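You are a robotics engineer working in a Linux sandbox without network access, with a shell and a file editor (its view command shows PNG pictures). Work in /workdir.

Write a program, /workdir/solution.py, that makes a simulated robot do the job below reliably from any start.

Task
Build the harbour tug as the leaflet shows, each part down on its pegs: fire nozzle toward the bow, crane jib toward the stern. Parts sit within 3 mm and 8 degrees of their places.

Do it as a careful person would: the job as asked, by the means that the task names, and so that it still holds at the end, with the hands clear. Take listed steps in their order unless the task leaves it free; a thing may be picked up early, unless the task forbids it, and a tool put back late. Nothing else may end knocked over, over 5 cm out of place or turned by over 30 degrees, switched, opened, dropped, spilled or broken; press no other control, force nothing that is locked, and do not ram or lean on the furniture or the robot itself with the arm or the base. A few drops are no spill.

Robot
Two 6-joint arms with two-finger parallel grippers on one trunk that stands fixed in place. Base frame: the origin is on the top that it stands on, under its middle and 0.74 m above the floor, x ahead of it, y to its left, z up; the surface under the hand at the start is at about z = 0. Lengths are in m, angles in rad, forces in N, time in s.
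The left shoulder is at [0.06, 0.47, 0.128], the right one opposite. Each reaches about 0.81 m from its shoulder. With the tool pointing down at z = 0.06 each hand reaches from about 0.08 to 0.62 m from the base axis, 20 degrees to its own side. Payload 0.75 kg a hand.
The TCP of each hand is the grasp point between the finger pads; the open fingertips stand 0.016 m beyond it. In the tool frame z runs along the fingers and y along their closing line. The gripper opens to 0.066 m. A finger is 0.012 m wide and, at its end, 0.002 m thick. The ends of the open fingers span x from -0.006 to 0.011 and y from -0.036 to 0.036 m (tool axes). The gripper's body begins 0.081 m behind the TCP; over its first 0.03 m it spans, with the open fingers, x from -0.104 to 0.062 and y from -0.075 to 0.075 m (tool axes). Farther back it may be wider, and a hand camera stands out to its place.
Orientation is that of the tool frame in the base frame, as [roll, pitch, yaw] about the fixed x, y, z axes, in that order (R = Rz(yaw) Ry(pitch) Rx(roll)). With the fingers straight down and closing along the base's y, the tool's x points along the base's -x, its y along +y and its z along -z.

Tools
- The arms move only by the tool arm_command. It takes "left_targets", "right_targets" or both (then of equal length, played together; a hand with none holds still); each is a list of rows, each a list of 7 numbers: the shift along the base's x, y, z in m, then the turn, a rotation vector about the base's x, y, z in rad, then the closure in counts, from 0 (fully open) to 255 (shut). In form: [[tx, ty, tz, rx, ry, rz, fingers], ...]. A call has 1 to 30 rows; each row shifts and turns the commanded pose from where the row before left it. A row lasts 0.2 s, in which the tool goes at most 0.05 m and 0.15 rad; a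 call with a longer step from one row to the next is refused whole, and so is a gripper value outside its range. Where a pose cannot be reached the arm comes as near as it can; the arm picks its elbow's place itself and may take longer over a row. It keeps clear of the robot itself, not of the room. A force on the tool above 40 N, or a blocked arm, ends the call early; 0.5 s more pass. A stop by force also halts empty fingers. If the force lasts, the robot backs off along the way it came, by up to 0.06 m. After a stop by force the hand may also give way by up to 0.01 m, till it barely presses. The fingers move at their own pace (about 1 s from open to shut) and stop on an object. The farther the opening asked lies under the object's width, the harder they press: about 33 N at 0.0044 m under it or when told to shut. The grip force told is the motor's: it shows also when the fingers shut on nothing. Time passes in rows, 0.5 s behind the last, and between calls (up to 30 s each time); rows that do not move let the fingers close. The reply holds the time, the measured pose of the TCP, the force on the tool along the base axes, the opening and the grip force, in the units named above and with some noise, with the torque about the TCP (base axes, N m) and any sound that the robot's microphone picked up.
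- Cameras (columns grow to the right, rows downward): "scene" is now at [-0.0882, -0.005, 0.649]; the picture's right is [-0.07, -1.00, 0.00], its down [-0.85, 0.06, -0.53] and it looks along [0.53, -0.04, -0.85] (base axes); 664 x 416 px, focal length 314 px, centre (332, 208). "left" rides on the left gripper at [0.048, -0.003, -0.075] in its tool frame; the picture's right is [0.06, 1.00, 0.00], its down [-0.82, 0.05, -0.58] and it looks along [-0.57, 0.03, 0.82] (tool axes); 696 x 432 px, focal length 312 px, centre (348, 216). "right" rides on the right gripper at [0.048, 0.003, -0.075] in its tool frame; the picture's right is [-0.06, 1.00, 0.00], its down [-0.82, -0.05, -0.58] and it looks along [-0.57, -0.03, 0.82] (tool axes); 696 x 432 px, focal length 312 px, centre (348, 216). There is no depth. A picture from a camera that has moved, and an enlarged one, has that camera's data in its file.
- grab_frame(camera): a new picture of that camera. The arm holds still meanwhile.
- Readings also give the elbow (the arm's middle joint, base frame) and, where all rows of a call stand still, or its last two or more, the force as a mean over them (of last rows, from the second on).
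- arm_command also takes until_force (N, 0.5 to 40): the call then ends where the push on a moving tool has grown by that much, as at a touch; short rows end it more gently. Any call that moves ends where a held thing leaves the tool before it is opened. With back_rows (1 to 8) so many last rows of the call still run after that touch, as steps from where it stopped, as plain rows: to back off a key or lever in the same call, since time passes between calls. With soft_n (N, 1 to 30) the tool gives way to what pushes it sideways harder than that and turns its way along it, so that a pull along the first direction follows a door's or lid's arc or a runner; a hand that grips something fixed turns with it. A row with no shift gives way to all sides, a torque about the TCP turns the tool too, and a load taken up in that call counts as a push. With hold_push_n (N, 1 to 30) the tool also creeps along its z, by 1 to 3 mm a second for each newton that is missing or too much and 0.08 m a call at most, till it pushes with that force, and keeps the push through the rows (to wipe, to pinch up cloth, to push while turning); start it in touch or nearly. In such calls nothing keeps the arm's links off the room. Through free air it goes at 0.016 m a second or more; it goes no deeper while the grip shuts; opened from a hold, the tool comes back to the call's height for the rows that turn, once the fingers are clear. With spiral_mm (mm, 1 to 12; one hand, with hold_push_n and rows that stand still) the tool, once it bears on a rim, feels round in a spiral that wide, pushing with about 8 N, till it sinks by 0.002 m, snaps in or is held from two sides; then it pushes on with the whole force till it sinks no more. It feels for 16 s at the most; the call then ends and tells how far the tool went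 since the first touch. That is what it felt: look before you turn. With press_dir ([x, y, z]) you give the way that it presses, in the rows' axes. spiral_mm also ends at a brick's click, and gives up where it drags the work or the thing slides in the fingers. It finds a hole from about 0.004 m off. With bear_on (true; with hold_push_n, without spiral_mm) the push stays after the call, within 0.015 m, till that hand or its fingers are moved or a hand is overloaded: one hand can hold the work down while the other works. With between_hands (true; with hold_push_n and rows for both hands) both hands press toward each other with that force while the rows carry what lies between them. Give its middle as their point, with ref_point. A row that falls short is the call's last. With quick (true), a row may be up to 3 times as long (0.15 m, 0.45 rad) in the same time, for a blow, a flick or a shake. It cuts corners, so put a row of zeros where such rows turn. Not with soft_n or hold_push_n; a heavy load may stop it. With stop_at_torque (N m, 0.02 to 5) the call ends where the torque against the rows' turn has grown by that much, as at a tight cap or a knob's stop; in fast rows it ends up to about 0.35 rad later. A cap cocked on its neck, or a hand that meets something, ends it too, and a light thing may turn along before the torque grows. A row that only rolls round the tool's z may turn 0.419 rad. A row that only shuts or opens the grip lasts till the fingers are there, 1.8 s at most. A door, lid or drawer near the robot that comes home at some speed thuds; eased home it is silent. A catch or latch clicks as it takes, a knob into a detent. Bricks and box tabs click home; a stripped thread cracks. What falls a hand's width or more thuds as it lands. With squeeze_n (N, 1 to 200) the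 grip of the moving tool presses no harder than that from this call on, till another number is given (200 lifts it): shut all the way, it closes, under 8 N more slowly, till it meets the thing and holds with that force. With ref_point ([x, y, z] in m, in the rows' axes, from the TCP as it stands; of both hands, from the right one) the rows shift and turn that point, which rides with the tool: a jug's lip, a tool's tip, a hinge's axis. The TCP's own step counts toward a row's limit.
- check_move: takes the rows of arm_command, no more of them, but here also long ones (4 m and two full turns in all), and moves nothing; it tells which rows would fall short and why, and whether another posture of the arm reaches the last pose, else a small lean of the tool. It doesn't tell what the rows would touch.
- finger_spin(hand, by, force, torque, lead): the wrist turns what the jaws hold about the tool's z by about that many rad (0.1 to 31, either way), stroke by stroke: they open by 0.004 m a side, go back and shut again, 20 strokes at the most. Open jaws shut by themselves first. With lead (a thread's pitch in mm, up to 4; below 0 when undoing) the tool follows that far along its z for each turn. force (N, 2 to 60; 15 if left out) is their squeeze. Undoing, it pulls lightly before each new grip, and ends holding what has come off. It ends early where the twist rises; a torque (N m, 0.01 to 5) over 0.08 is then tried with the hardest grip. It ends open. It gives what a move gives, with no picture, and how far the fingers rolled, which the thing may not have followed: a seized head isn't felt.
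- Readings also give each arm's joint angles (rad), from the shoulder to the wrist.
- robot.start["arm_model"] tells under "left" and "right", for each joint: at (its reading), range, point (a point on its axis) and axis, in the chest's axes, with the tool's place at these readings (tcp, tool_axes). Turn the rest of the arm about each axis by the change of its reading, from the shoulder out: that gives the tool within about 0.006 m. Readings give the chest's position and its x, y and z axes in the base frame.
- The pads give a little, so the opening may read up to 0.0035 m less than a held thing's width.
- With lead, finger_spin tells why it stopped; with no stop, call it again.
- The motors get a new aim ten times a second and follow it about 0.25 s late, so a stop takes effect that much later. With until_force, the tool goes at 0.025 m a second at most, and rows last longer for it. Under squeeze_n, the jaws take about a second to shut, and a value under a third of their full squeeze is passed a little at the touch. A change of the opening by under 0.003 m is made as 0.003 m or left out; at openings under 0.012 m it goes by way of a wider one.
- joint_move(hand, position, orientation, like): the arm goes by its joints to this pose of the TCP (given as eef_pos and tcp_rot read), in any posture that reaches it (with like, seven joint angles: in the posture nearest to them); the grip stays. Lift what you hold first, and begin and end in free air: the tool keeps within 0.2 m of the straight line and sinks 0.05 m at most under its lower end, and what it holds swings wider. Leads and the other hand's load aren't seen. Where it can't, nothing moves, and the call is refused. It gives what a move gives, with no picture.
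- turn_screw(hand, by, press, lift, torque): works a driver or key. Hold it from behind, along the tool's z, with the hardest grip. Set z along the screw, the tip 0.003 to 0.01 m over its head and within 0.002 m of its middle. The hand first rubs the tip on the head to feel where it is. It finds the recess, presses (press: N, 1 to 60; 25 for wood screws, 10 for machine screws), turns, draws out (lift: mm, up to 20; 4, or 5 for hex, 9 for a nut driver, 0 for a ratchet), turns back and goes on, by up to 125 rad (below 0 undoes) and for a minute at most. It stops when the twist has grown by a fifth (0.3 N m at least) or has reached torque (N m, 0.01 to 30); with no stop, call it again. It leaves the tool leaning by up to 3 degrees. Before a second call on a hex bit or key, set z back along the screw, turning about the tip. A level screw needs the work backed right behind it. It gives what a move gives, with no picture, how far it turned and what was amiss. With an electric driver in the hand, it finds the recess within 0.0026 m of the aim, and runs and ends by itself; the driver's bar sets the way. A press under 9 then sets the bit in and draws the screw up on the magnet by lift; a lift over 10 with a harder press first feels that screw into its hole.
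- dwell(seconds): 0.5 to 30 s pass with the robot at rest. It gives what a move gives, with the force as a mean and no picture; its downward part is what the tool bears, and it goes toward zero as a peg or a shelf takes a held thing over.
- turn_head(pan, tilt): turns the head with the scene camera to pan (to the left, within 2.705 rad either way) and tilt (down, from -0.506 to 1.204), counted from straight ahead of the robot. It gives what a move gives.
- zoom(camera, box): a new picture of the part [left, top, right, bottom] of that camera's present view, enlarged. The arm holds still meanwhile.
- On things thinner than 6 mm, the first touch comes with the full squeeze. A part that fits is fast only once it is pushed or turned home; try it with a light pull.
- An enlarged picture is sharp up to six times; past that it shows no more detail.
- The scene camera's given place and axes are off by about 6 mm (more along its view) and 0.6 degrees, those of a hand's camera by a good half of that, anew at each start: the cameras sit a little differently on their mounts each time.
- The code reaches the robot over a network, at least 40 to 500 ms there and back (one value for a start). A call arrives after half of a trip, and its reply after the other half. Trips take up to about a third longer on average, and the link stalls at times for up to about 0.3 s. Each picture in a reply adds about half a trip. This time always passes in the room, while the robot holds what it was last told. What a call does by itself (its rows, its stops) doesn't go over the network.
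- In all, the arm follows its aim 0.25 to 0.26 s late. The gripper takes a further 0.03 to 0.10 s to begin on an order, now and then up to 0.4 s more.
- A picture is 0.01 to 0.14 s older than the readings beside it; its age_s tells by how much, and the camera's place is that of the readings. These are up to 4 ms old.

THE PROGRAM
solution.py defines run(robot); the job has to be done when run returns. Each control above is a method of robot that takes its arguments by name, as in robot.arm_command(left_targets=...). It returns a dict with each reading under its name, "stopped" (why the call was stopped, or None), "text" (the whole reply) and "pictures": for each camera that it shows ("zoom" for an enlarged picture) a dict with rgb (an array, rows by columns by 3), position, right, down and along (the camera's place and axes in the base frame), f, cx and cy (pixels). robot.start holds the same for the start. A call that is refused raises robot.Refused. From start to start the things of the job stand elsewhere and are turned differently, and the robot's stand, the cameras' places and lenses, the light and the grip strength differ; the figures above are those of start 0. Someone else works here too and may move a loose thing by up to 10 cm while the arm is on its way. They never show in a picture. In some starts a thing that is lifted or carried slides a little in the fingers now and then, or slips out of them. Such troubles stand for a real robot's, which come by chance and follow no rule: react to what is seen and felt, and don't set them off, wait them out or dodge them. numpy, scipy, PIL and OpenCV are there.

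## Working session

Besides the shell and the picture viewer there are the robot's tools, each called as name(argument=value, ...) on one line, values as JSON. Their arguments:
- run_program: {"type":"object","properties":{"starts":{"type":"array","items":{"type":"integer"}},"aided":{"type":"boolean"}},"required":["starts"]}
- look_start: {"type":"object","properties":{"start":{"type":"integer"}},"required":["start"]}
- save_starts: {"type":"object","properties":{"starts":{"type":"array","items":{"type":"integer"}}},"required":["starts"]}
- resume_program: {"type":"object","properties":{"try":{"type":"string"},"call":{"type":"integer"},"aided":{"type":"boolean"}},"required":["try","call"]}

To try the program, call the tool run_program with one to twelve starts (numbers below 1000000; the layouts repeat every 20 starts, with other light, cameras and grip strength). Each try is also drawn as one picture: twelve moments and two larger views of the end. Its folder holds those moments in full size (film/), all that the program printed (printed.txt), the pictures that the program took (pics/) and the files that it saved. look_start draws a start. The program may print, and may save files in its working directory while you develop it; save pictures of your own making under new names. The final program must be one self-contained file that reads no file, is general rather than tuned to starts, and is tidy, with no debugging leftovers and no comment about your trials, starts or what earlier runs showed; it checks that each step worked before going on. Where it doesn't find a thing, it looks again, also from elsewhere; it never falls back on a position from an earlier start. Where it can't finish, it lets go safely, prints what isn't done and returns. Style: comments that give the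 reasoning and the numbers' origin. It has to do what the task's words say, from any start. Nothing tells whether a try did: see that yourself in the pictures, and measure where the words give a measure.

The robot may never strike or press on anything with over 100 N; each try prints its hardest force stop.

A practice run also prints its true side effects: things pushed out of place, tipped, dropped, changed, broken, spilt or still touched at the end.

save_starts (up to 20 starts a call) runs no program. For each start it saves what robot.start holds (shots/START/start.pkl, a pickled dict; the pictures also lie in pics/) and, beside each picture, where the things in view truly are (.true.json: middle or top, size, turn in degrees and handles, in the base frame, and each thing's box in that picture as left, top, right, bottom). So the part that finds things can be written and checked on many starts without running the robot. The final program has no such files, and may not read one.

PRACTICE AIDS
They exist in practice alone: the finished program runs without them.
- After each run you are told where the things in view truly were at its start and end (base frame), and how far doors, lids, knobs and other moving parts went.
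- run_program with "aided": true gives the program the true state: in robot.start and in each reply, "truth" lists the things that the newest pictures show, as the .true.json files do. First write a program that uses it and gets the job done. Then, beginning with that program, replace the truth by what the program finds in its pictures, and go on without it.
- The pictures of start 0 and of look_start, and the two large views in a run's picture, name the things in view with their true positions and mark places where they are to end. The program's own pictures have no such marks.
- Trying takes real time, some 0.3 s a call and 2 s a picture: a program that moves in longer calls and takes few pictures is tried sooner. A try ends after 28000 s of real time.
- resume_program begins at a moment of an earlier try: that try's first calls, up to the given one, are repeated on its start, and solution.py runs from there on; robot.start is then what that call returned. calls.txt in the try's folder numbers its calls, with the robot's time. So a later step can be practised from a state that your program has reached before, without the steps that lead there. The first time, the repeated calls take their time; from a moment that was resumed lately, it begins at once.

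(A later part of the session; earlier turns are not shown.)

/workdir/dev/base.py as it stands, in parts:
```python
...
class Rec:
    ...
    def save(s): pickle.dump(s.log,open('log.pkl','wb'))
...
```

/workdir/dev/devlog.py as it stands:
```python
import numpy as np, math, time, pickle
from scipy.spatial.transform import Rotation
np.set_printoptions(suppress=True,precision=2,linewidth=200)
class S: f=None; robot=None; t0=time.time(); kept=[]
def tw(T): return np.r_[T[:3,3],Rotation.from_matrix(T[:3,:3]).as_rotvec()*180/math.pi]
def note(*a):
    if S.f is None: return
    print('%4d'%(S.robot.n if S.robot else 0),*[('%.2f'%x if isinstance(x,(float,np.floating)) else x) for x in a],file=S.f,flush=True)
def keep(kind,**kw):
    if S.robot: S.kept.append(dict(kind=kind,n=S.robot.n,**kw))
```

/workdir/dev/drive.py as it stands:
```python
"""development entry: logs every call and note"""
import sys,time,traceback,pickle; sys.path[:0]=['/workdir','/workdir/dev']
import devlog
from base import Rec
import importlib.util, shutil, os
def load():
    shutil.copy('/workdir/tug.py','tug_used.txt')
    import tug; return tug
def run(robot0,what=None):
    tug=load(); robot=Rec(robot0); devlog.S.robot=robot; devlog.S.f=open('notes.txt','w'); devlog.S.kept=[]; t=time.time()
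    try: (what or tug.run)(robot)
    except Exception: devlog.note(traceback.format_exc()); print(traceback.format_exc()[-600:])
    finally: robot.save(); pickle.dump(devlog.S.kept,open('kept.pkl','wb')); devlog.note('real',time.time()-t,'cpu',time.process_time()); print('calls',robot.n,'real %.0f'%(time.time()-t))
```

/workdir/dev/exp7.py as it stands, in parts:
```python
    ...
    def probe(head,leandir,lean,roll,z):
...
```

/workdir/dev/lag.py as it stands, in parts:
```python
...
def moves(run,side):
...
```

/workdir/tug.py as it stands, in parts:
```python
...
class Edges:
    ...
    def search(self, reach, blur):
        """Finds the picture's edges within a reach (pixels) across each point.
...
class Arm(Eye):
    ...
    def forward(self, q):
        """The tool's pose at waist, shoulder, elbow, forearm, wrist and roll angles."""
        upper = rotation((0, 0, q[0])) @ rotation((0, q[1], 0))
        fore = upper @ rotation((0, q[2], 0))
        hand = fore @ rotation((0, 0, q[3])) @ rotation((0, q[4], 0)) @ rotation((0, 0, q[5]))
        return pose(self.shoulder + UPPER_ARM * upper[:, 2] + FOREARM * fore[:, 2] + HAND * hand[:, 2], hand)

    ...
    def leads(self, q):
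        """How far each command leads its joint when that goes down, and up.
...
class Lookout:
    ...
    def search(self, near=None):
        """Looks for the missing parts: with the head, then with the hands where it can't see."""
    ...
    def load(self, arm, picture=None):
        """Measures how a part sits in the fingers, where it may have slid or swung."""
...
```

```bash
cd /workdir; ls -la --time-style=full-iso runs/013_*/log.pkl runs/013_*/calls.txt runs/013_*/pics/000_scene.png; cat > /tmp/a.py <<'E'
import pickle,numpy as np,collections
L=pickle.load(open('runs/016_start20/log.pkl','rb'))
T=collections.defaultdict(lambda:[0,0,0,0])
last=0
for e in L[1:585]:
    c=e['res'].get('clock',last) if e['res'] else last
    k=e['name']; T[k][0]+=1; T[k][1]+=e.get('t1',0)-e.get('t0',0); T[k][2]+=c-last; last=c
    if k=='arm_command': T[k][3]+=len(list(e['kw'].values())[0])
print(dict(T),last)
E
./py /tmp/a.py; sed -n 1,140p runs/016_start20/notes.txt | cut -c1-200
```

```text
-rw-r--r-- 1 agent agent    887 1970-01-01 00:00:00.000000000 +0000 runs/013_start20/calls.txt
-rw-r--r-- 1 agent agent 174228 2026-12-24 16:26:51.304058385 +0000 runs/013_start20/log.pkl
-rw-r--r-- 1 agent agent 433966 1970-01-01 00:00:00.000000000 +0000 runs/013_start20/pics/000_scene.png
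-rw-r--r-- 1 agent agent    927 1970-01-01 00:00:00.000000000 +0000 runs/013_start25/calls.txt
-rw-r--r-- 1 agent agent 182802 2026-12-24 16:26:45.836058123 +0000 runs/013_start25/log.pkl
-rw-r--r-- 1 agent agent 432062 1970-01-01 00:00:00.000000000 +0000 runs/013_start25/pics/000_scene.png
-rw-r--r-- 1 agent agent    877 1970-01-01 00:00:00.000000000 +0000 runs/013_start28/calls.txt
-rw-r--r-- 1 agent agent 174206 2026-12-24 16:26:44.693291086 +0000 runs/013_start28/log.pkl
-rw-r--r-- 1 agent agent 420507 1970-01-01 00:00:00.000000000 +0000 runs/013_start28/pics/000_scene.png
-rw-r--r-- 1 agent agent    875 1970-01-01 00:00:00.000000000 +0000 runs/013_start33/calls.txt
-rw-r--r-- 1 agent agent 173793 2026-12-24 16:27:01.731218414 +0000 runs/013_start33/log.pkl
-rw-r--r-- 1 agent agent 379951 1970-01-01 00:00:00.000000000 +0000 runs/013_start33/pics/000_scene.png
-rw-r--r-- 1 agent agent    967 1970-01-01 00:00:00.000000000 +0000 runs/013_start36/calls.txt
-rw-r--r-- 1 agent agent 190826 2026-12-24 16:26:46.959992433 +0000 runs/013_start36/log.pkl
-rw-r--r-- 1 agent agent 472617 1970-01-01 00:00:00.000000000 +0000 runs/013_start36/pics/000_scene.png
-rw-r--r-- 1 agent agent    884 1970-01-01 00:00:00.000000000 +0000 runs/013_start38/calls.txt
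-rw-r--r-- 1 agent agent 173478 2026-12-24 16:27:09.088059235 +0000 runs/013_start38/log.pkl
-rw-r--r-- 1 agent agent 371331 1970-01-01 00:00:00.000000000 +0000 runs/013_start38/pics/000_scene.png
{'joint_move': [2, 0, 2.5, 0], 'check_move': [59, 0, 0.0, 0], 'arm_command': [356, 0, 956.8, 2581], 'turn_head': [5, 0, 13.600000000000012, 0], 'grab_frame': [82, 0, 0.0, 0], 'zoom': [80, 0, 0.0, 0]} 972.9
   2    route left berth 20 lift 0 pull 0 height 330.00
   6    route right berth 20 lift 0 pull 0 height 330.00
  11 scan hull 0.63 [ 200.  -60.   66.   -0.   -0. -104.]
  12    tug scene q 0.75 reach 46.03 maha 0.52 [-5.08  2.59  0.37  0.26  0.19  1.12]
  13    route left berth 20 lift 0 pull 0 height 332.20
  19    tug left q 0.73 reach 74.80 maha 5.04 [-5.02 -5.3   5.15 -1.83 -1.71  1.42]
  19    route left berth 20 lift 0 pull 0 height 211.83
  23    tug left q 0.74 reach 10.40 maha 4.54 [ 2.59  1.02  1.81 -0.29 -0.32 -0.29]
  23    route left berth 20 lift 0 pull 0 height 201.95
  29    tug left q 0.71 reach 3.54 maha 4.85 [-0.59 -0.01  0.03 -0.11 -0.2  -0.03]
  29    route left berth 20 lift 0 pull 0 height 200.56
  34    tug left q 0.74 reach 2.50 maha 5.06 [-0.13  0.11 -0.06 -0.08  0.25 -0.05]
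  34    route left berth 20 lift 0 pull 0 height 147.25
  39    tug left q 0.74 reach 3.11 maha 6.82 [ 0.29 -1.65  0.8  -0.22  0.02  0.02]
  39 calibrated left 5 70 [-0.67  0.75 -0.58  2.49  0.32  1.24] [-1.66  0.22  0.3 ] [0.13 0.14 0.02] [ 1.15 -3.66  3.51 -0.32 -0.04  0.21]
  40    route left berth 20 lift 0 pull 0 height 330.00
  45    route right berth 20 lift 0 pull 0 height 334.70
  51    tug right q 0.78 reach 68.13 maha 2.00 [-4.87 -5.79 -1.38  0.33  1.23 -0.67]
  51    route right berth 20 lift 0 pull 0 height 216.84
  55    tug right q 0.77 reach 8.29 maha 3.22 [-0.26  1.49  1.13  0.62  0.3  -0.11]
  55    route right berth 20 lift 0 pull 0 height 138.50
  60    tug right q 0.79 reach 2.60 maha 11.61 [-0.35  0.08  0.26 -0.5   0.07 -0.06]
  60    route right berth 20 lift 0 pull 0 height 138.50
  65    tug right q 0.78 reach 3.02 maha 4.36 [ 0.33  0.12 -0.54  0.14  0.03  0.05]
  65    route right berth 20 lift 0 pull 0 height 139.73
  70    tug right q 0.79 reach 2.23 maha 4.27 [-0.08 -0.56 -0.43 -0.18  0.13 -0.04]
  70 calibrated right 5 55 [-0.48  0.1  -0.64  0.27  1.89 -0.79] [-0.52 -0.53  1.15] [ 0.12  0.02 -0.01] [ 0.24 -4.25 -1.19  0.36  0.13 -0.45]
  70    route right berth 20 lift 0 pull 0 height 330.00
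  77 scan hull 0.64 [ 200.  -50.   66.   -0.   -0. -104.]
  78    tug scene q 0.75 reach 28.91 maha 0.12 [ 2.    0.13  0.04 -0.    0.02  0.44]
  82 cards [(np.float32(0.91), array([ 492., -285.])), (np.float32(0.86), array([492., 210.])), (np.float32(0.62), array([496., 750.])), (np.float32(0.83), array([492., 210.])), (np.float32(0.82), arr
  97 survey scene 1294 [('life raft', array([ 100., -340.])), ('crane post', array([46., 96.])), ('lifeboat', array([ 297., -418.])), ('towing winch', array([ 268., -348.])), ('fire nozzle', array([ 3
  97 missing []
  97    route left berth 20 lift 0 pull 0 height 332.66
  98    no way left True [ 224.7   412.73   76.93   52.79 -172.06   -0.01]
  98    route left berth 20 lift 0 pull 0 height 332.66
  99    no way left True [ 218.08  408.25   76.93 -172.08  -52.8     0.03]
  99    route left berth 20 lift 0 pull 0 height 332.66
 102 PICK bollard left cost 0.38 width 22 lean 0.00 at [221.36 410.49  -0.07   0.     0.02  34.11] q [-0.34 -0.14  2.5  -0.04  0.77  0.59]
 104     other towing post q 0.00 [0. 0. 0. 0. 0. 0.] z -0.00
 104    part bollard q 0.74 [-1.34 -0.8   1.01 -0.43 -0.35 -0.67] z 0.94
 104     other crane jib q 0.64 [ 0.79  0.61  0.15 -0.05  0.08  0.1 ] z 0.29
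 106    descend miss [-0.   -0.97  0.14] [-0.19 -0.12  0.04]
 107    grip gap 21.30 of 22 [-0.6  -0.66 -1.05 -0.19 -0.12  0.04]
 110    load q 0.68 [-1.22  0.04  0.51  0.5  -0.13  0.04]
 110    route left berth 20 lift 0 pull 0 height 140.55
 117    load q 0.69 [-0.19  0.    0.4  -0.08  0.5   0.02]
 117    tug left q 0.74 reach 4.15 maha 4.03 [ 0.22  0.42 -0.72 -0.05  0.05 -0.05]
 117    aim moved [-0.12 -0.2   0.08  0.05 -0.45  0.03] q [-1.05  0.58  1.32 -0.04  1.25 -0.86]
 118    descend miss [-0.25 -0.2  -0.04] [0.15 0.16 0.11]
 119    pushed 2 [ 0.1   0.3  -0.05  0.1  -0.1  -0.15]
 121    load q 0.68 [ 0.06 -0.01 -0.21  0.24 -0.02  0.09]
 121    seen [ 0.2  -0.04  0.03  0.15 -0.34 -0.23]
 127    tug left q 0.76 reach 2.86 maha 2.21 [-0.16  0.12  0.21 -0.16 -0.06  0.08]
 127 CHECK bollard q 0.75 [ 0.09  0.05  0.18 -0.17 -0.13 -0.08]
 127    route left berth 20 lift 0 pull 0 height 330.00
 131    route right berth 20 lift 0 pull 0 height 330.61
 135 PICK bollard right cost 0.56 width 13 lean 15.00 at [ 419.63 -164.8    -0.      0.02    0.17  162.89] q [ 0.63  0.83  1.16  0.21  1.3  -2.28]
 137     other deck hatch q 0.76 [ 0.39 -1.14  0.06  0.16 -0.01  0.12] z 0.54
 137    part bollard q 0.78 [-0.9  -0.97  1.57 -0.25 -0.01  0.5 ] z 1.57
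 139    descend miss [ 0.59 -1.87 -0.51] [ 0.01 -0.06  0.11]
 141    descend miss [-0.79  0.32 -1.63] [-0.17  0.11  0.11]
 142    grip gap 12.30 of 13 [-1.42  0.22  2.04 -0.23 -0.18 -0.17]
 145    load q 0.76 [ 0.28 -0.06  0.7   0.26  0.52  0.05]
 145    route right berth 20 lift 0 pull 0 height 139.93
 152    load q 0.75 [-0.03 -0.01  0.13  0.13  0.01  0.03]
 152    tug right q 0.77 reach 3.29 maha 5.46 [-0.07 -0.35 -0.19  0.14 -0.17  0.04]
 152    aim moved [ 0.05  0.53  0.32 -0.07  0.1  -0.09] q [ 1.35  0.86  0.89 -0.    1.1   0.02]
 153    descend miss [ 1.66 -0.41  2.67] [ 0.05 -0.06  0.23]
 155    descend miss [-1.91 -0.57 -2.51] [ 0.05  0.35 -0.15]
 157    descend miss [ 0.07 -0.76 -1.84] [-0.05 -0.06 -0.1 ]
 158    pushed 2 [ 0.85 -0.86 -0.08  0.02 -0.29  0.04]
 160    load q 0.77 [-0.06 -0.01  0.04  0.   -0.1  -0.06]
 160    seen [ 0.29  0.15  0.09  0.01 -0.3   0.13]
 166    tug right q 0.72 reach 2.73 maha 0.91 [0.1  0.11 0.14 0.02 0.05 0.13]
 166 CHECK bollard q 0.77 [ 0.16 -0.27  0.13  0.16 -0.19  0.09]
 166    route right berth 20 lift 0 pull 0 height 135.06
 169 PICK deck hatch right cost 1.13 width 32 lean 15.00 at [ 370.14 -240.43    0.54   -0.1     0.07   98.17] q [ 0.52  0.44  1.82  0.33  0.79 -1.41]
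 171     other smoke stack q 0.00 [0. 0. 0. 0. 0. 0.] z -0.19
 171    part deck hatch q 0.83 [ 0.29 -1.28  1.43 -0.07 -0.54 -0.39] z 1.97
 171     other wheelhouse q 0.78 [-0.04 -3.34  0.04  0.05  0.08 -0.02] z 0.75
 173    descend miss [ 0.48 -1.92  0.98] [-0.04  0.11 -0.06]
 175    descend miss [-1.1   1.44 -0.11] [-0.08 -0.31 -0.23]
 177    descend miss [ 0.38 -1.64  1.69] [-0.13  0.17  0.05]
 178    grip gap 31.50 of 32 [ 0.25  0.12 -2.03 -0.01 -0.13  0.05]
 181    load q 0.82 [-0.42 -0.07  1.18  0.13  0.27  0.03]
 181    route right berth 20 lift 0 pull 0 height 143.71
 188    load q 0.81 [ 0.03  0.    0.09  0.02 -0.05 -0.  ]
 188    tug right q 0.74 reach 2.68 maha 1.86 [ 0.08 -0.09 -0.08 -0.12  0.05 -0.15]
 188    aim moved [ 0.07 -0.44 -0.16 -0.06  0.02  0.18] q [ 1.27  0.93  0.74  0.02  1.18 -0.06]
 189    descend miss [-0.63 -0.53 -3.01] [0.24 0.06 0.1 ]
 190    pushed 2 [ 0.25 -0.56 -0.32 -0.07  0.05 -0.01]
 192    load q 0.82 [-0.   -0.    0.02  0.02 -0.06 -0.01]
 192    seen [-0.3   0.2  -0.34  0.02  0.07  0.04]
 198    tug right q 0.77 reach 2.65 maha 0.82 [ 0.02 -0.09  0.01 -0.09  0.04  0.01]
 198 CHECK deck hatch q 0.83 [ 0.32 -0.35 -0.14  0.09  0.14 -0.06]
 198    route right berth 20 lift 0 pull 0 height 330.00
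 202    route left berth 20 lift 0 pull 0 height 329.44
 205 PICK towing post left cost 0.15 width 15 lean 0.00 at [198.67 284.44  -0.     0.03  -0.13  40.97] q [-0.91  0.06  2.3  -0.04  0.77 -0.1 ]
 207    part towing post q 0.65 [-0.2   0.65  0.7  -0.28 -0.39 -0.22] z 0.70
 207     other anchor windlass q 0.67 [-1.06  0.4  -0.39  0.45 -0.39 -0.49] z -0.51
 207     other smoke stack q 0.74 [-0.82 -2.39 -1.62  0.53  0.24  0.25] z -1.68
 207     other radar q 0.00 [0. 0. 0. 0. 0. 0.] z 0.03
 209    descend miss [ 0.91 -0.8   0.05] [-0.08 -0.13 -0.12]
 210    grip gap 14.30 of 15 [-1.   -0.07 -0.55 -0.07 -0.    0.17]
 213    load q 0.70 [-0.74  0.01  0.65  0.3   0.1  -0.34]
 213    route left berth 20 lift 0 pull 0 height 140.20
 220    load q 0.71 [-0.07  0.02  0.04 -0.   -0.03 -0.03]
 220    tug left q 0.70 reach 3.06 maha 1.61 [-0.19 -0.22 -0.11 -0.11  0.07 -0.14]
 220    aim moved [-0.07  0.08 -0.04 -0.05  0.1   0.17] q [-1.16  0.55  1.36 -0.04  1.23 -0.97]
 221    descend miss [ 0.44 -0.2   0.1 ] [-0.12  0.01 -0.21]
 222    pushed 2 [ 0.35  0.18 -0.45 -0.04 -0.01 -0.  ]
 224    load q 0.68 [-0.01 -0.02  0.02  0.04  0.02  0.11]
 224    seen [ 0.3  -0.02 -0.57 -0.11 -0.01 -0.12]
 230    tug left q 0.70 reach 2.74 maha 1.37 [-0.12  0.02  0.43  0.02 -0.08  0.01]
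 230 CHECK towing post q 0.63 [-0.14  0.15 -0.2  -0.16 -0.05  0.  ]
 230    route left berth 20 lift 0 pull 0 height 330.00
 234    route right berth 20 lift 0 pull 0 height 331.39
 237 PICK towing winch right cost 0.32 width 28 lean 0.00 at [ 268.03 -348.03    0.14   -0.14   -0.02  117.64] q [ 0.54  0.1   2.26 -0.    0.75  0.06]
 239     other lifeboat q 0.73 [-1.27 -3.28  0.67 -2.15  0.49 -0.13] z 0.93
 239    part towing winch q 0.73 [ 0.51  2.59  1.47 -0.05  0.07 -0.05] z 1.61
 239     other capstan q 0.00 [0. 0. 0. 0. 0. 0.] z -0.03
 239     other smoke stack q 0.78 [ 2.39 -1.28  1.29 -0.02 -0.08 -0.85] z 1.10
 241    descend miss [ 2.04 -0.31  1.18] [-0.11 -0.35  0.41]
 243    descend miss [0.04 0.62 1.09] [-0.24 -0.12 -0.11]
 244    grip gap 27.30 of 28 [-0.41  0.47 -1.68 -0.23 -0.24  0.41]
 247    load q 0.71 [-0.69 -0.07  0.87  0.1   0.19  0.11]
 247    route right berth 20 lift 0 pull 0 height 141.53
 254    load q 0.73 [-0.1  -0.    0.05 -0.02  0.02  0.01]
 254    tug right q 0.75 reach 2.93 maha 3.35 [ 0.25 -1.01 -0.32  0.06  0.03  0.01]
 254    aim moved [-0.87  0.36  0.19  0.04  0.03 -0.01] q [ 1.27  0.78  0.99 -0.    1.35 -1.63]
 255    descend miss [ 0.78 -1.17 -1.99] [ 0.08 -0.01  0.07]
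 257    descend miss [-0.91  0.9   1.12] [ 0.08 -0.19 -0.1 ]
 259    descend miss [-1.31  0.03 -1.27] [-0.03 -0.18  0.13]
 261    descend miss [-0.33 -1.19 -0.75] [-0.38 -0.08  0.01]
 262 MISHAP the right hand doesn't get to its place
 263    route right berth 10 lift 0 pull 60 height 159.17
 267 SET DOWN towing winch [  90. -240.    0.    0.    0.  -60.]
 269    load q 0.74 [-0.02  0.01 -0.03  0.06 -0.05 -0.02]
 271    down at [  89.7  -238.64   -0.06    0.27    0.32  -59.82]
```

```bash
cd /workdir; for d in runs/013* runs/014* runs/015* runs/017*; do echo $d $(tail -1 $d/notes.txt 2>/dev/null) $(tail -1 $d/printed.txt) $(tail -1 $d/calls.txt); done; nproc; free -m; cat /sys/fs/cgroup/cpu.max /sys/fs/cgroup/memory.max 2>/dev/null; cat dev/exp6.py; cat dev/lag.py
```

```text
runs/013_start20 50 58.4 s arm_command
runs/013_start25 53 45.6 s arm_command
runs/013_start28 50 43.6 s arm_command
runs/013_start33 50 42.0 s arm_command
runs/013_start36 56 47.0 s arm_command
runs/013_start38 50 61.6 s arm_command
runs/014_start36 18 20.5 s zoom
runs/015_start20 82 real 144.89 cpu 8.96 calls 82 real 145 82 157.1 s grab_frame
runs/017_start20 67 real 57.40 cpu 0.49 calls 67 real 57 67 105.0 s arm_command
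2
               total        used        free      shared  buff/cache   available
Mem:            3984         339        3615          13         252        3645
Swap:              0           0           0
import drive
from tug import *
def go(robot):
    a=Arm(robot,'right'); a.anchor(); az=0.9; out=np.array([math.cos(az),math.sin(az),0])
    T=upright(*(a.shoulder[:2]+545*out[:2]),150,az)@DOWN
    a.move(a.eased(raised(T,60),0),T)
    def step(d,rows=1,rest=2): a.send([pose(np.array(d)*(k+1)/rows)@a.aim for k in range(rows)],rest)
    for k in range(4): a.send([],1)
    for k in range(10): step((0,0,-2))
    for k in range(14): step((0,0,2))
    for k in range(8): step(out)
    for k in range(12): step(-out)
    for rows in (2,6):
        for k in range(3): step((0,0,-30),rows); step((0,0,30),rows)
    a.shoot(); a.zoom(carry(a.tool,[(0,0,0),(9,9,9)])); a.shoot(); robot.dwell(seconds=5.0); a.send([],25)
def run(r): drive.run(r,go)
from fitmodel import *
import devlog
def moves(run,side):
    d=glob.glob(f'/workdir/runs/{run}*')[0]; L=pickle.load(open(d+'/log.pkl','rb'))
    class R: start=dict(L[0]['res'],pictures={c:dict(p,rgb=np.zeros((2,2,3))) for c,p in L[0]['res']['pictures'].items()})
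    a=Arm(R,side); aim=None; out=[]; q=a.joints
    for e in L[1:]:
        r=e['res']
        if not r: continue
        if e['name']=='joint_move' and e['kw']['hand']==side:
            aim=pose(1000*np.array(e['kw']['position']),Rotation.from_euler('xyz',e['kw']['orientation']).as_matrix()); q=a.solve(tool_of(r,side))
        if e['name']=='arm_command' and side+'_targets' in e['kw']:
            C=[a.solve(aim)]
            for row in e['kw'][side+'_targets']:
                aim=pose(aim[:3,3]+1000*np.array(row[:3]),rotation(row[3:6])@aim[:3,:3]); C.append(a.solve(aim))
            q1=a.solve(tool_of(r,side)); out.append(dict(n=e['n'],C=np.array(C),q0=q,q1=q1,gap=r[side+'_opening']*1000,clock=r['clock'],stopped=r['stopped'],force=r[side+'_force'])); q=q1
            if r['stopped']: aim=tool_of(r,side)
    return a,out
if __name__=='__main__':
    a,M=moves(sys.argv[1],sys.argv[2]); np.set_printoptions(precision=0,formatter={'float':lambda x:'%5.0f'%x if abs(x)>99 else '%5.1f'%x})
    for m in M:
        if int(sys.argv[3])<=m['n']<=int(sys.argv[4]): print(m['n'],'%2d'%(len(m['C'])-3),'dcmd',(m['C'][-1]-m['C'][0])[:5]*1000,'dq',(m['q1']-m['q0'])[:5]*1000,'lag',(m['C'][-1]-m['q1'])[:5]*1000,'q %.2f %.2f'%tuple(m['q1'][1:3]))
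```

```bash
cd /workdir; cat > /tmp/a.py <<'E'
from lag import *
import re
np.set_printoptions(precision=1,suppress=True,linewidth=200)
for side in ('left','right'):
    a,M=moves('016',side)
    for j in range(5):
        pairs=[]
        for m0,m1 in zip(M,M[1:]):
            if m1['n']>584: break
            def info(m):
                d=m['q1'][j]-m['q0'][j]
                w=int(d>0); return d,w,(m['C'][-1]-m['q1'])[j]-a.leads(m['q1'])[w,j]
            d0,w0,r0=info(m0); d1,w1,r1=info(m1)
            dist=np.linalg.norm((a.forward(m1['q1'])-a.forward(m1['q0']))[:3,3])
            if abs(d0)>0.004 and abs(d1)>0.004 and abs(r0)<0.025 and abs(r1)<0.025: pairs.append((dist,w0==w1,r0*1e3,r1*1e3))
        P=np.array(pairs)
        s=''
        for lo,hi in ((0,22),(22,45),(45,1e4)):
            for same in (1,0):
                p=P[(P[:,0]>=lo)&(P[:,0]<hi)&(P[:,1]==same)]
                if len(p)>4: s+=' | %d-%d %s n%d sd %.1f c %.2f'%(lo,min(hi,99),'same' if same else 'rev',len(p),p[:,3].std(),np.corrcoef(p[:,2],p[:,3])[0,1])
        print(side,j,s)
E
./py /tmp/a.py; grep -E "descend|pushed" runs/016_start20/notes.txt | cut -c1-90 | sed -n 28,80p
```

```text
left 0  | 0-22 same n8 sd 5.2 c 0.75 | 0-22 rev n7 sd 1.5 c 0.30 | 45-99 same n8 sd 5.3 c -0.35 | 45-99 rev n8 sd 3.7 c -0.00
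left 1  | 0-22 same n13 sd 3.9 c 0.50 | 0-22 rev n9 sd 4.0 c 0.80 | 22-45 same n20 sd 5.3 c 0.84 | 45-99 same n25 sd 6.1 c 0.11 | 45-99 rev n15 sd 6.7 c -0.33
left 2  | 0-22 same n24 sd 7.2 c 0.27 | 0-22 rev n17 sd 5.1 c 0.50 | 22-45 same n24 sd 5.5 c 0.52 | 22-45 rev n7 sd 3.6 c -0.02 | 45-99 same n23 sd 7.1 c 0.12 | 45-99 rev n16 sd 6.3 c 0.16
left 3  | 0-22 same n8 sd 2.9 c -0.06 | 22-45 same n6 sd 2.0 c 0.17 | 22-45 rev n9 sd 2.6 c 0.40 | 45-99 same n10 sd 3.3 c -0.33 | 45-99 rev n7 sd 3.9 c -0.04
left 4  | 0-22 same n27 sd 5.7 c 0.42 | 0-22 rev n15 sd 4.8 c 0.10 | 22-45 same n25 sd 3.8 c 0.29 | 22-45 rev n5 sd 1.8 c 0.07 | 45-99 same n30 sd 6.6 c 0.00 | 45-99 rev n13 sd 7.3 c 0.15
right 0  | 0-22 same n8 sd 6.6 c 0.79 | 0-22 rev n9 sd 9.6 c 0.91 | 22-45 same n7 sd 8.0 c 0.84 | 45-99 same n7 sd 5.8 c 0.65
right 1  | 0-22 same n21 sd 7.6 c 0.88 | 0-22 rev n30 sd 6.3 c 0.57 | 22-45 same n24 sd 4.8 c 0.38 | 22-45 rev n10 sd 3.8 c 0.44 | 45-99 same n24 sd 6.0 c 0.49 | 45-99 rev n15 sd 8.4 c -0.05
right 2  | 0-22 same n23 sd 7.7 c 0.81 | 0-22 rev n27 sd 8.3 c 0.86 | 22-45 same n23 sd 6.7 c 0.81 | 22-45 rev n9 sd 7.0 c 0.06 | 45-99 same n25 sd 7.7 c 0.73 | 45-99 rev n17 sd 8.5 c 0.02
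right 3  | 0-22 same n5 sd 4.3 c -0.13 | 0-22 rev n29 sd 4.1 c 0.39 | 22-45 same n7 sd 5.0 c 0.61 | 22-45 rev n6 sd 3.6 c 0.41 | 45-99 same n14 sd 4.9 c 0.10
right 4  | 0-22 same n23 sd 5.8 c 0.56 | 0-22 rev n35 sd 6.8 c 0.61 | 22-45 same n28 sd 7.3 c 0.65 | 22-45 rev n11 sd 6.5 c -0.17 | 45-99 same n32 sd 6.2 c 0.49 | 45-99 rev n13 sd 6.1 c 0.49
 314    descend miss [ 0.99 -1.39  0.65] [ 0.08 -0.25 -0.25]
 327    descend miss [ 1.09 -0.62 -0.82] [-0.12 -0.09  0.14]
 329    descend miss [-1.9  -0.41 -0.2 ] [ 0.11 -0.03  0.02]
 331    descend miss [-0.29  0.18 -0.61] [-0.   -0.08 -0.32]
 332    pushed 2 [-0.92  0.39  0.23  0.01  0.32  0.13]
 351    descend miss [-0.28 -1.29  2.02] [-0.25 -0.13 -0.05]
 378    descend miss [-0.19 -1.33 -2.56] [ 0.13 -0.2   0.18]
 390    descend miss [ 0.62  0.32 -0.97] [0.03 0.04 0.25]
 391    pushed 2 [-0.11  0.07 -0.24  0.25  0.09  0.14]
 410    descend miss [ 0.81 -0.55  0.42] [-0.11  0.15  0.13]
 423    descend miss [-0.6  -0.43  0.18] [-0.13  0.19 -0.09]
 424    pushed 2 [-1.26  0.75  0.5  -0.4   0.27 -0.19]
 444    descend miss [ 1.21 -3.24 -0.17] [-0.13 -0.33  0.13]
 446    descend miss [-0.49  1.86  0.51] [-0.15 -0.21  0.23]
 448    descend miss [-0.07  0.27 -1.49] [-0.1  -0.22 -0.12]
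 460    descend miss [-1.5   0.73 -1.26] [ 0.03 -0.11 -0.03]
 462    descend miss [ 1.37 -1.6  -1.26] [0.26 0.07 0.27]
 464    descend miss [-1.63 -1.78  1.34] [ 0.03 -0.11  0.06]
 466    descend miss [ 0.54  2.4  -0.63] [ 0.    0.24 -0.33]
 490    descend miss [ 0.11  0.62 -1.27] [ 0.05 -0.19  0.1 ]
 502    descend miss [-0.04 -0.68  0.25] [0.13 0.27 0.15]
 503    pushed 2 [-0.72  1.26 -0.05  0.16  0.03 -0.09]
 524    descend miss [-0.03  0.24 -0.19] [ 0.1   0.   -0.06]
 536    descend miss [-0.1  -0.12  1.26] [-0.12 -0.03  0.34]
 537    pushed 2 [-0.86  0.72  5.89 -0.1   0.5  -0.21]
 545    descend miss [0.85 0.5  0.03] [ 0.13 -0.12  0.1 ]
 547    descend miss [ 0.19 -0.19 -2.77] [ 0.24  0.   -0.04]
 548    pushed 2 [-0.99  0.1   6.39  0.11  0.58 -0.06]
 556    descend miss [-0.61  1.25 -0.59] [ 0.12 -0.19 -0.04]
 558    descend miss [ 1.66 -0.43 -1.38] [-0.26 -0.14  0.04]
 560    descend miss [-1.36 -0.53 -0.36] [-0.1   0.1  -0.04]
 562    descend miss [ 0.88  0.14 -0.51] [ 0.09 -0.2   0.05]
 563    pushed 2 [-2.4  -1.86  7.12 -0.49  0.77 -0.11]
 571    descend miss [0.6  0.38 0.72] [ 0.23 -0.31  0.07]
 572    pushed 2 [-0.68  0.61  0.36  0.03  0.56 -0.12]
```

```bash
cd /workdir; cat > /tmp/a.py <<'E'
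from tug import *
import pickle,re
from scipy.optimize import differential_evolution
P=pickle.load(open('runs/018_start20/probe.pkl','rb'))
B=[]
for p in P:
    m=re.search(r'row ([\d, ]+) \(row (\d+): ([^;]*);',p['text'])
    if m and 'body' in m.group(3) and p['head'] not in(130,-120):
        k=int(m.group(2)); T=p['aims'][k].copy(); T[:3,3]=(p['aims'][k][:3,3]+p['aims'][k-1][:3,3])/2
        T[:2,3]-=(60,-470); B.append((p,T))
Ts=np.array([T for _,T in B])
def cyl(X,R,H):
    a=np.hypot(X[...,0],X[...,1])-R; b=X[...,2]-H
    return np.hypot(a.clip(min=0),b.clip(min=0))+np.minimum(np.maximum(a,b),0)
def dist(v,Ts=Ts):
    R,H=v[:2]; S=v[2:].reshape(-1,4)
    X=np.einsum('nij,kj->nki',Ts[:,:3,:3],S[:,:3])+Ts[:,None,:3,3]
    return (np.minimum(cyl(X,R,H),cyl(X,102,8))-S[:,3]).min(1)
from scipy.optimize import least_squares
best=None; rng=np.random.default_rng(0)
for it in range(60):
    v0=np.r_[68,120,np.array([[0,0,0,18],[0,55,-60,45],[0,-55,-60,45],[30,0,-80,40],[-60,0,-120,40],[0,0,-200,60]]).ravel()]+rng.normal(0,14,26)
    r=least_squares(lambda v:np.r_[dist(v),0.01*(v-v0)],v0,loss='soft_l1',f_scale=3)
    if best is None or r.cost<best.cost: best=r
np.set_printoptions(precision=0,suppress=True,linewidth=200)
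print(best.cost,dist(best.x).std(),best.x[:2],best.x[2:].reshape(-1,4)); print(dist(best.x)); np.save('dev/selfcol.npy',best.x)
E
./py /tmp/a.py
```

```text
865.2859847611211 5.228501463600039 [150. 127.] [[   7.  -39.  -23.  -22.]
 [  -5.   37.  -29.  -18.]
 [  -9.    4. -165.   54.]
 [  22.  -56.  -83.  -23.]
 [ -22.    7. -171.   51.]
 [   7.    7. -181.   35.]]
[  1.  -1.  -1.  -1.  -3.  -2.  -0.  -3.   1.  -9.  -7.   1.   2.   5.  -7. -12.   3.   4.   1.  -1.  -1.   5.   4.  -2.  -5.  -2.  -8.   4.   3.   3.  -6. -10.   3.   4.   5.  -1.  -4.   2.  -4.
   4.  -3.   2.  -4.  -8.  -4.   3.   4.  -5.  -4.   2.   5.   5.   7.   4.   1.   5.   2.  -5.   2.  -4. -10.   4.   3.  -5. -15.   1.   3.   2.  -2.  -2.   0.  -5.  -3.  -1.   2.  -5.   3.  -1.
   8.   5.   2.   2.  -0. -10.   1.  -4.  -0.   4.   1.   9.   2.  -6.   1.   5.  -1.  -0.  -2.  -2.  -3.   2.   0.  -6.  -4.  -1.  -4.   0.   3.  -6.  -1.   2.   4.   3.   4.   3.   0.   6.  -1.
  -4.  -3.   0.   7.  -2.  -3.  -4.   5.   3.   3.  -2.   1.   5.   1.  -2.   1.   5.   1.  -2.  -1.   5.  -5.   1.  -0.  -2.  -0.  -2.  -1.  -0.  39.]
```

```bash
cd /workdir; cat src/37_survey.py src/30_vision.py src/20_paint.py src/36_scan.py
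```

```text
# --------------------------------------------------------------------------
# Finding loose parts: spots that stand out, each tried with every shape.
# --------------------------------------------------------------------------

def tints(rgb):
    """Redness, yellowness and log brightness: shade changes only the last."""
    top = rgb.max(-1) + 10.0
    return np.stack([(rgb[..., 0] - rgb[..., 1]) / top, (rgb[..., 1] - rgb[..., 2]) / top, np.log(top)], -1)


PAINT_TINTS = tints(np.array(list(PAINTS.values()), float)) - (0, 0, math.log(165))


def likeness(seen, paint):
    """0 to 1; casts and shadows shift the hue by about 0.12, the brightness by 0.4."""
    return np.exp(-0.5 * np.sum(((seen - paint) / (0.12, 0.15, 0.4)) ** 2, -1))


def paint_match(shape, T, picture, light, covers):
    """How well the colours inside a shape's outline suit its paints."""
    eye = inverse(T)[:3, 3]
    points, face = shape.surface(eye, 120)
    seen = carry(T, points)
    pixels = picture.project(seen)
    keep = picture.inside(pixels) & ~shape.hides(eye, points) & ~hidden_by(covers, seen, 0.7)
    colours = tints(picture.colours(pixels[None], 0.5)[0]) - (0, 0, light)
    # Upright faces are darker by 0.4.
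    paints = PAINT_TINTS[shape.paints[face]] - np.outer(1 - np.abs(shape.normals[face, 2]), (0, 0, 0.4))
    return likeness(colours, paints)[keep].sum() / (keep.sum() + 3)


def standing(shape, camera, T, like):
    """The pose `like`, shifted level until its middle lies in line with that of T (camera frame)."""
    middle, ray = carry(like, shape.middle), camera[:3, :3] @ carry(T, shape.middle)
    return pose(camera[:3, 3] + ray * (middle[2] - camera[2, 3]) / ray[2] - middle) @ like


class Sighting:
    """The best fit of a part near some poses (true frame), up to a reach (mm) off them."""

    def __init__(self, name, picture, camera, poses, reach, covers, light):
        self.name, shape, view = name, SHAPES[name], inverse(camera)
        middle = carry(view @ poses[0], shape.middle)
        picture = picture.crop(picture.project(middle[None]), (shape.radius + reach + 4) * 1.3 * picture.f / middle[2])
        self.pose, self.quality, self.paint, self.length = poses[0], 0, 0, 0
        tried = slide(shape, picture, [view @ T for T in poses], reach, max(0.7, shape.radius / 55), covers)
        for score, T, k in tried[:2]:
            if score < 0.33:
                break
            T = view @ standing(shape, camera, T, poses[k])
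            fit = Fit(shape, [picture], T, spread((3, 3, 1), (0.3, 0.3, 5)), covers, rough=1.0)
            if fit.quality > self.quality:
                self.pose, self.quality, self.length = camera @ fit.T, fit.quality, fit.length
                self.paint = paint_match(shape, fit.T, picture, light, covers)

    @property
    def good(self):
        """The right shape has a quality of about 0.7, the best wrong one under 0.5."""
        return self.quality > 0.55 and self.paint > 0.33 and self.length > 5 * SHAPES[self.name].radius


class Survey:
    """Searches a picture for loose parts, leaving out what the known things cover."""

    def __init__(self, picture, camera, covers):
        self.picture, self.camera, self.covers = picture, camera, list(covers)
        half = cv2.resize(picture.rgb, None, fx=0.5, fy=0.5, interpolation=cv2.INTER_AREA)
        self.tints = tints(cv2.GaussianBlur(half, (0, 0), 0.8))
        ground = tints(cv2.medianBlur(half.clip(0, 255).astype(np.uint8), 61).astype(np.float32))
        # At the mat's border, a pixel may be like the ground a little way off.
        # Shadows only darken, so a darker pixel must differ by more.
        steps = [self.tints - np.roll(ground, shift, (0, 1)) for shift in ((0, 0), (10, 0), (-10, 0), (0, 10), (0, -10))]
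        odd = np.min([np.sum((step / np.where(step < (-9, -9, 0), 0.3, (0.1, 0.1, 0.15))) ** 2, -1) for step in steps], 0) > 1
        v, u = np.indices(odd.shape)
        self.depth, places = self.meet(np.stack([u, v], -1), 10)
        self.open = ((self.depth > 0) & (self.depth < 1300) & np.all((places > TABLE[0]) & (places < TABLE[1]), -1)
                     & (half.max(2) > 0)).astype(np.uint8)
        for shape, T in self.covers:
            self.blot(self.open, shape, T)
        self.light = np.median(ground[..., 2][self.open > 0]) if self.open.any() else 0
        self.odd = cv2.morphologyEx(odd * self.open, cv2.MORPH_OPEN, np.ones((2, 2)))

    def meet(self, cells, height):
        """The depths at which these half-size pixels see a level, and the places there."""
        slopes = (2 * cells + 0.5 - self.picture.centre) / self.picture.f
        rays = slopes @ self.camera[:3, :2].T + self.camera[:3, 2]
        depth = (height - self.camera[2, 3]) / np.minimum(rays[..., 2], -1e-3)
        return depth, self.camera[:2, 3] + depth[..., None] * rays[..., :2]

    def blot(self, mask, shape, T):
        """Clears a shape's image, and two pixels round it, from a half-size mask."""
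        for _, rings in shape.pieces:
            seen = carry(T, rings.reshape(-1, 3))
            seen = seen[seen[:, 2] > 10]
            if len(seen) > 2:
                border = cv2.convexHull((self.picture.project(seen) / 2).round().astype(np.int32))
                cv2.fillConvexPoly(mask, border, 0)
                cv2.polylines(mask, [border], True, 0, 5)

    def spots(self, odd):
        """The cells of each spot that is big enough to be some of a part (50 square mm)."""
        count, labels = cv2.connectedComponents(cv2.morphologyEx(odd, cv2.MORPH_CLOSE, np.ones((7, 7))))
        cells = np.argwhere(odd)[:, ::-1]
        labels = labels[odd > 0]
        spots = []
        for spot in (cells[labels == k] for k in range(1, count)):
            # A large one may be several things that touch: it is cut into squares of 70 mm at most.
            share = (spot - spot.min(0)) / (np.ptp(spot, axis=0) + 1)
            square = (share * np.ceil(np.ptp(spot, axis=0) * self.pitch(spot) / 70)).astype(int) @ (1, 100)
            spots += [spot[square == k] for k in np.unique(square)]
        return spots

    def pitch(self, cells):
        return 2 * self.depth[cells[0, 1], cells[0, 0]] / self.picture.f if len(cells) else 0

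    def try_spot(self, cells, names):
        colours = self.tints[cells[:, 1], cells[:, 0]] - (0, 0, self.light - 0.2)
        area = (likeness(colours[:, None], PAINT_TINTS) > 0.4).sum(0) * self.pitch(cells) ** 2
        centre, radius = cv2.minEnclosingCircle(cells.astype(np.float32))
        radius *= self.pitch(cells)
        found = []
        for name in names:
            shape = SHAPES[name]
            place = self.meet(np.array(centre), shape.middle[2])[1]
            face = shape.surface(self.camera[:3, 3] - (*place, 0), 60)[1]
            # Of a large pale part, only some of the rim may stand out.
            need = np.bincount(shape.paints[face], minlength=len(PAINTS)) / 60 * min(shape.radius, 28) ** 2
            if np.minimum(need, area).sum() < 0.3 * need.sum():
                continue
            sighting = self.sight(name, place, abs(radius - shape.radius) + 6)
            if sighting.quality > 0.45:
                # A long part also fits fairly well beside its place.
                again = self.sight(name, carry(sighting.pose, shape.middle)[:2], 0.7 * shape.radius)
                found.append(max(sighting, again, key=lambda either: either.quality))
        return found

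    def sight(self, name, place, reach):
        shape = SHAPES[name]
        poses = [upright(*place, 0, yaw) @ pose(-shape.middle * (1, 1, 0))
                 for yaw in np.arange(0, math.pi * (2 if name in ONE_WAY else 1), 2.5 / shape.radius)]
        return Sighting(name, self.picture, self.camera, poses, reach, self.covers, self.light)

    def parts(self, names):
        """Sightings of the named parts. What one leaves of its spot is tried again."""
        found, waiting = [], self.spots(self.odd)
        while waiting:
            cells = waiting.pop()
            cells = cells[self.odd[cells[:, 1], cells[:, 0]] > 0]
            if len(cells) * self.pitch(cells) ** 2 < 50:
                continue
            good = [sighting for sighting in self.try_spot(cells, names) if sighting.good]
            if good:
                best = max(good, key=lambda sighting: (sighting.quality - 0.45) * sighting.paint * sighting.length)
                found.append(best)
                self.covers.append((SHAPES[best.name], inverse(self.camera) @ best.pose))
                self.blot(self.odd, *self.covers[-1])
                rest = np.zeros_like(self.odd)
                rest[cells[:, 1], cells[:, 0]] = self.odd[cells[:, 1], cells[:, 0]]
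                if rest.sum() < len(cells):
                    waiting += self.spots(rest)
        return found

    def unexplained(self, points):
        """Which points (true frame) have something odd about them that wasn't made out."""
        share = cv2.blur(self.odd.astype(np.float32), (17, 17))
        pixels = self.picture.project(carry(inverse(self.camera), points)) / 2
        return cv2.remap(share, pixels[None].astype(np.float32), None, cv2.INTER_LINEAR)[0] > 0.12

# --------------------------------------------------------------------------
# Vision: shapes are fitted to pictures by their edges.
# --------------------------------------------------------------------------

class Picture:
    """A picture with its lens; `read` is the camera's pose as the robot gives it."""

    def __init__(self, data):
        self.rgb = np.asarray(data["rgb"], np.float32)
        self.f = float(data["f"])
        # The robot counts from the picture's corner, arrays from a pixel's middle.
        self.centre = np.array([data["cx"], data["cy"]], float) - 0.5
        self.size = np.array(self.rgb.shape[1::-1])
        axes = np.array([data["right"], data["down"], data["along"]], float).T
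        self.read = pose(1000 * np.array(data["position"]), Rotation.from_matrix(axes).as_matrix())
        self._blurred = {}

    def project(self, points):
        """Pixels of points that are given in the camera's frame."""
        points = np.asarray(points)
        return self.f * points[..., :2] / np.maximum(points[..., 2:], 1) + self.centre

    def ray(self, pixel):
        return np.append((np.asarray(pixel) - self.centre) / self.f, 1)

    def inside(self, pixels, border=2):
        return np.all((pixels >= border) & (pixels <= self.size - 1 - border), axis=-1)

    def box_round(self, points, border):
        """A box of this picture's shape round the points; zooms are sharp up to six times."""
        pixels = self.project(points).clip(0, self.size) + 0.5
        low, high = pixels.min(0), pixels.max(0)
        half = self.size / 2 * np.clip(border * np.max((high - low) / self.size), 1 / 6, 1)
        middle = np.clip((low + high) / 2, half, self.size - half)
        return np.concatenate([middle - half, middle + half]).tolist()

    def with_pixels(self, rgb, corner):
        """The same view with other pixels, whose top left is this pixel here."""
        other = copy.copy(self)
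        other.rgb, other.size, other._blurred = rgb, np.array(rgb.shape[1::-1]), {}
        other.centre = self.centre - corner
        return other

    def crop(self, pixels, border):
        low = (pixels.min(0) - border).clip(0, self.size - 8).astype(int)
        high = (pixels.max(0) + border).clip(low + 8, self.size).astype(int)
        return self.with_pixels(self.rgb[low[1]:high[1], low[0]:high[0]], low)

    def colours(self, pixels, blur):
        """The colours at a 2-D array of pixels, blurred by so many pixels."""
        blur = round(max(blur, 0.5) * 4) / 4
        if blur not in self._blurred:
            self._blurred[blur] = cv2.GaussianBlur(self.rgb, (0, 0), blur)
        return cv2.remap(self._blurred[blur], pixels.astype(np.float32), None,
                         cv2.INTER_LINEAR, borderMode=cv2.BORDER_REPLICATE)


def stitch(wide, tiles):
    """Joins enlarged tiles of a wide picture, each brought to that one's exposure."""
    corners = np.array([tiles[0].centre - tile.centre for tile in tiles]).round().astype(int)
    low = corners.min(0)
    rgb = np.zeros((*(corners.max(0) - low + tiles[0].size)[::-1], 3), np.float32)
    for tile, (u, v) in zip(tiles, corners - low):
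        same = wide.crop(wide.project([tile.ray((0, 0)) * 9, tile.ray(tile.size) * 9]), 0)
        rgb[v:v + tile.size[1], u:u + tile.size[0]] = tile.rgb * same.rgb.mean((0, 1)) / tile.rgb.mean((0, 1))
    return tiles[0].with_pixels(rgb, low)


def hidden_by(things, points, margin):
    """Which points (camera frame) the things, each a (shape, pose), cover."""
    hidden = np.zeros(len(points), bool)
    for shape, T in things:
        back = inverse(T)
        hidden |= shape.hides(back[:3, 3], carry(back, points), margin)
    return hidden


class Edges:
    """The visible edge points of a shape at the pose T in a camera's frame."""

    def __init__(self, shape, T, picture, step, covers=(), margin=0.7):
        eye = inverse(T)[:3, 3]
        points, edge, share, face, rim = shape.outline(eye, step)
        seen = carry(T, points)
        keep = np.flatnonzero((seen[:, 2] > 20) & picture.inside(picture.project(seen), 3))
        keep = keep[~shape.hides(eye, points[keep])]
        keep = keep[~hidden_by(covers, seen[keep], margin)]
        self.picture = picture
        self.points, self.edge, self.share = points[keep], edge[keep], share[keep]
        self.rim, self.paint = rim[keep], shape.paints[face[keep]]
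        self.pixels = picture.project(seen[keep])
        self.scale = picture.f / seen[keep, 2]
        span = unit(shape.ends[self.edge, 1] - shape.ends[self.edge, 0])
        self.along = unit(picture.project(carry(T, self.points + 0.1 * span)) - self.pixels)
        self.out = self.along[:, ::-1] * (1, -1)
        inner = shape.middles[face[keep]] - self.points
        inner -= span * np.sum(inner * span, 1, keepdims=True)
        inward = picture.project(carry(T, self.points + 0.1 * unit(inner))) - self.pixels
        self.out[np.sum(inward * self.out, 1) > 0] *= -1

    def offsets(self, T):
        """How far each point has moved outward at the pose T, in pixels."""
        return np.sum((self.picture.project(carry(T, self.points)) - self.pixels) * self.out, 1)

    def slopes(self, T):
        """The change of the offsets with a small twist in the shape's frame."""
        seen = carry(T, self.points)
        depth = seen[:, 2:]
        pull = np.hstack([self.out, -np.sum(self.out * seen[:, :2], 1, keepdims=True) / depth])
        pull = (self.picture.f / depth * pull) @ T[:3, :3]
        return np.hstack([pull, np.cross(self.points, pull)])

    def search(self, reach, blur):
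        """Finds the picture's edges within a reach (pixels) across each point.

        Keeps the best few for each point: their offsets and their strengths.
        """
        pitch = max(0.5, blur / 1.5)
        half = int(reach / pitch) + 3
        ticks = np.arange(-half, half + 1) * pitch
        across = self.pixels[:, None] + ticks[:, None] * self.out[:, None]
        side = self.along[:, None] * max(1.0, 1.2 * blur)
        before, middle, after = (self.picture.colours(across + k * side, blur) for k in (-1, 0, 1))
        colour = (before + middle + after) / 3
        rise = np.linalg.norm(colour[:, 2:] - colour[:, :-2], axis=2) / (2 * pitch)
        drift = np.linalg.norm(after - before, axis=2)[:, 2:-2] / (2 * max(1.0, 1.2 * blur))
        left, peak, right = rise[:, :-2], rise[:, 1:-1], rise[:, 2:]
        place = ticks[2:-2] + pitch * (left - right) / np.minimum(2 * (left - 2 * peak + right), -1e-6)
        # A step's height is its steepest rise times 2.5 widths of its blur,
        # of which the lens gives about 0.8 pixels. An edge that runs askew
        # to the shape's is something else's.
        height = (peak - drift).clip(min=0) * 2.5 * math.hypot(blur, 0.8)
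        contrast = height / (colour[:, 2:-2].mean(2) + 40)
        strength = contrast ** 2 / (contrast ** 2 + 0.15 ** 2)
        strength *= (peak > left) & (peak >= right) & self.picture.inside(across[:, 2:-2], 1)
        best = np.argsort(-strength, axis=1)[:, :5]
        self.found = np.take_along_axis(place, best, 1).clip(-2 * reach, 2 * reach)
        self.strength = np.take_along_axis(strength, best, 1)

    def match(self, T, sigma):
        """Shares each point out among the edges near it, or none of them.

        Gives each point's mean miss in pixels and the weight that it has.
        """
        miss = self.found - self.offsets(T)[:, None]
        likely = self.strength * np.exp(-0.5 * (miss / sigma) ** 2)
        total = likely.sum(1)
        return (likely * miss).sum(1) / (total + 1e-9), total / (total + 0.15)



# The colour of each paint on a face that looks up, where the mat and the
# table together have a brightness of 155.
PAINTS = {
    "yellow": (150, 118, 38), "orange": (208, 102, 42), "red": (165, 42, 38), "blue": (48, 76, 118),
    "brown": (138, 96, 60), "tan": (172, 150, 105), "white": (210, 206, 200), "grey": (128, 130, 131),
    "black": (54, 55, 54), "peg": (163, 163, 165), "roofing": (153, 156, 153), "glass": (35, 55, 65)}
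PAINT_INDEX = {name: k for k, name in enumerate(PAINTS)}

def grid(xs, ys, z):
    return np.array([(x, y, z) for x in xs for y in ys], np.float32)


def scan(level, picture, camera, inner, outer, places, yaws):
    """Tries an outline at every place and yaw, as pairs of points astride it.

    A pair counts for it where the level is 0.1 or more higher at the inner
    point. Gives each place's best score, from -1 to 1, and the yaw of that.
    """
    view = inverse(camera).astype(np.float32)
    origins = carry(view, places)[:, None]
    scores = []
    for yaw in yaws:
        turn = (view[:3, :3] @ rotation((0, 0, yaw))).astype(np.float32)
        within, without = (cv2.remap(level, picture.project(origins + points @ turn.T).astype(np.float32), None,
                                     cv2.INTER_LINEAR, borderValue=math.nan) for points in (inner, outer))
        scores.append(np.nan_to_num(np.tanh((within - without) / 0.1)).mean(1))
    return np.max(scores, 0), np.asarray(yaws)[np.argmax(scores, 0)]


def scan_for_hull(picture, camera):
    """The rough pose of the deck, which is greener than the mat and the table."""
    red, green, blue = np.log(cv2.GaussianBlur(picture.rgb, (0, 0), 1) + 10).transpose(2, 0, 1)
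    level = 0.5 * np.minimum(green - red, green - blue)
    inner, outer = (hull_ring(inset, 0)[::2] for inset in (14, -8))
    places = grid(range(100, 520, 10), range(-500, 400, 10), DECK_HEIGHT)
    scores, yaws = scan(level, picture, camera, inner, outer, places, np.arange(0, 360, 4) * DEG)
    return upright(*places[scores.argmax()], yaws[scores.argmax()]), scores.max()


def scan_for_cards(picture, camera):
    """The standing leaflets, as (score, pose): their paper is the brightest thing about."""
    # Closing wipes out the lines that are printed near a card's border.
    level = cv2.morphologyEx(np.log(picture.rgb.mean(2) + 10), cv2.MORPH_CLOSE, np.ones((3, 3)))
    places = grid(range(380, 640, 4), range(-700, 800, 5), 0)
    scores, yaws = scan(level, picture, camera, card_border(4), card_border(-4), places, np.arange(-9, 10, 1.5) * DEG)
    found = []
    while scores.max() > 0.3:
        k = scores.argmax()
        found.append((scores[k], upright(*places[k], yaws[k])))
        scores[np.abs(places[:, 1] - places[k, 1]) < 0.95 * CARD_WIDTH] = 0
    return found


def scan_for_wall(picture, camera):
    """The y of the wall on the right, from the dark crease along its foot, and a score."""
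    line = grid(range(200, 620, 10), [0], 0)
    places = grid([0], range(-1000, -560, 3), 0)
    scores = scan(np.log(picture.rgb.mean(2) + 10), picture, camera, line + (0, 9, 0), line - (0, 3, 0), places, [0])[0]
    return places[scores.argmax(), 1], scores.max()
```

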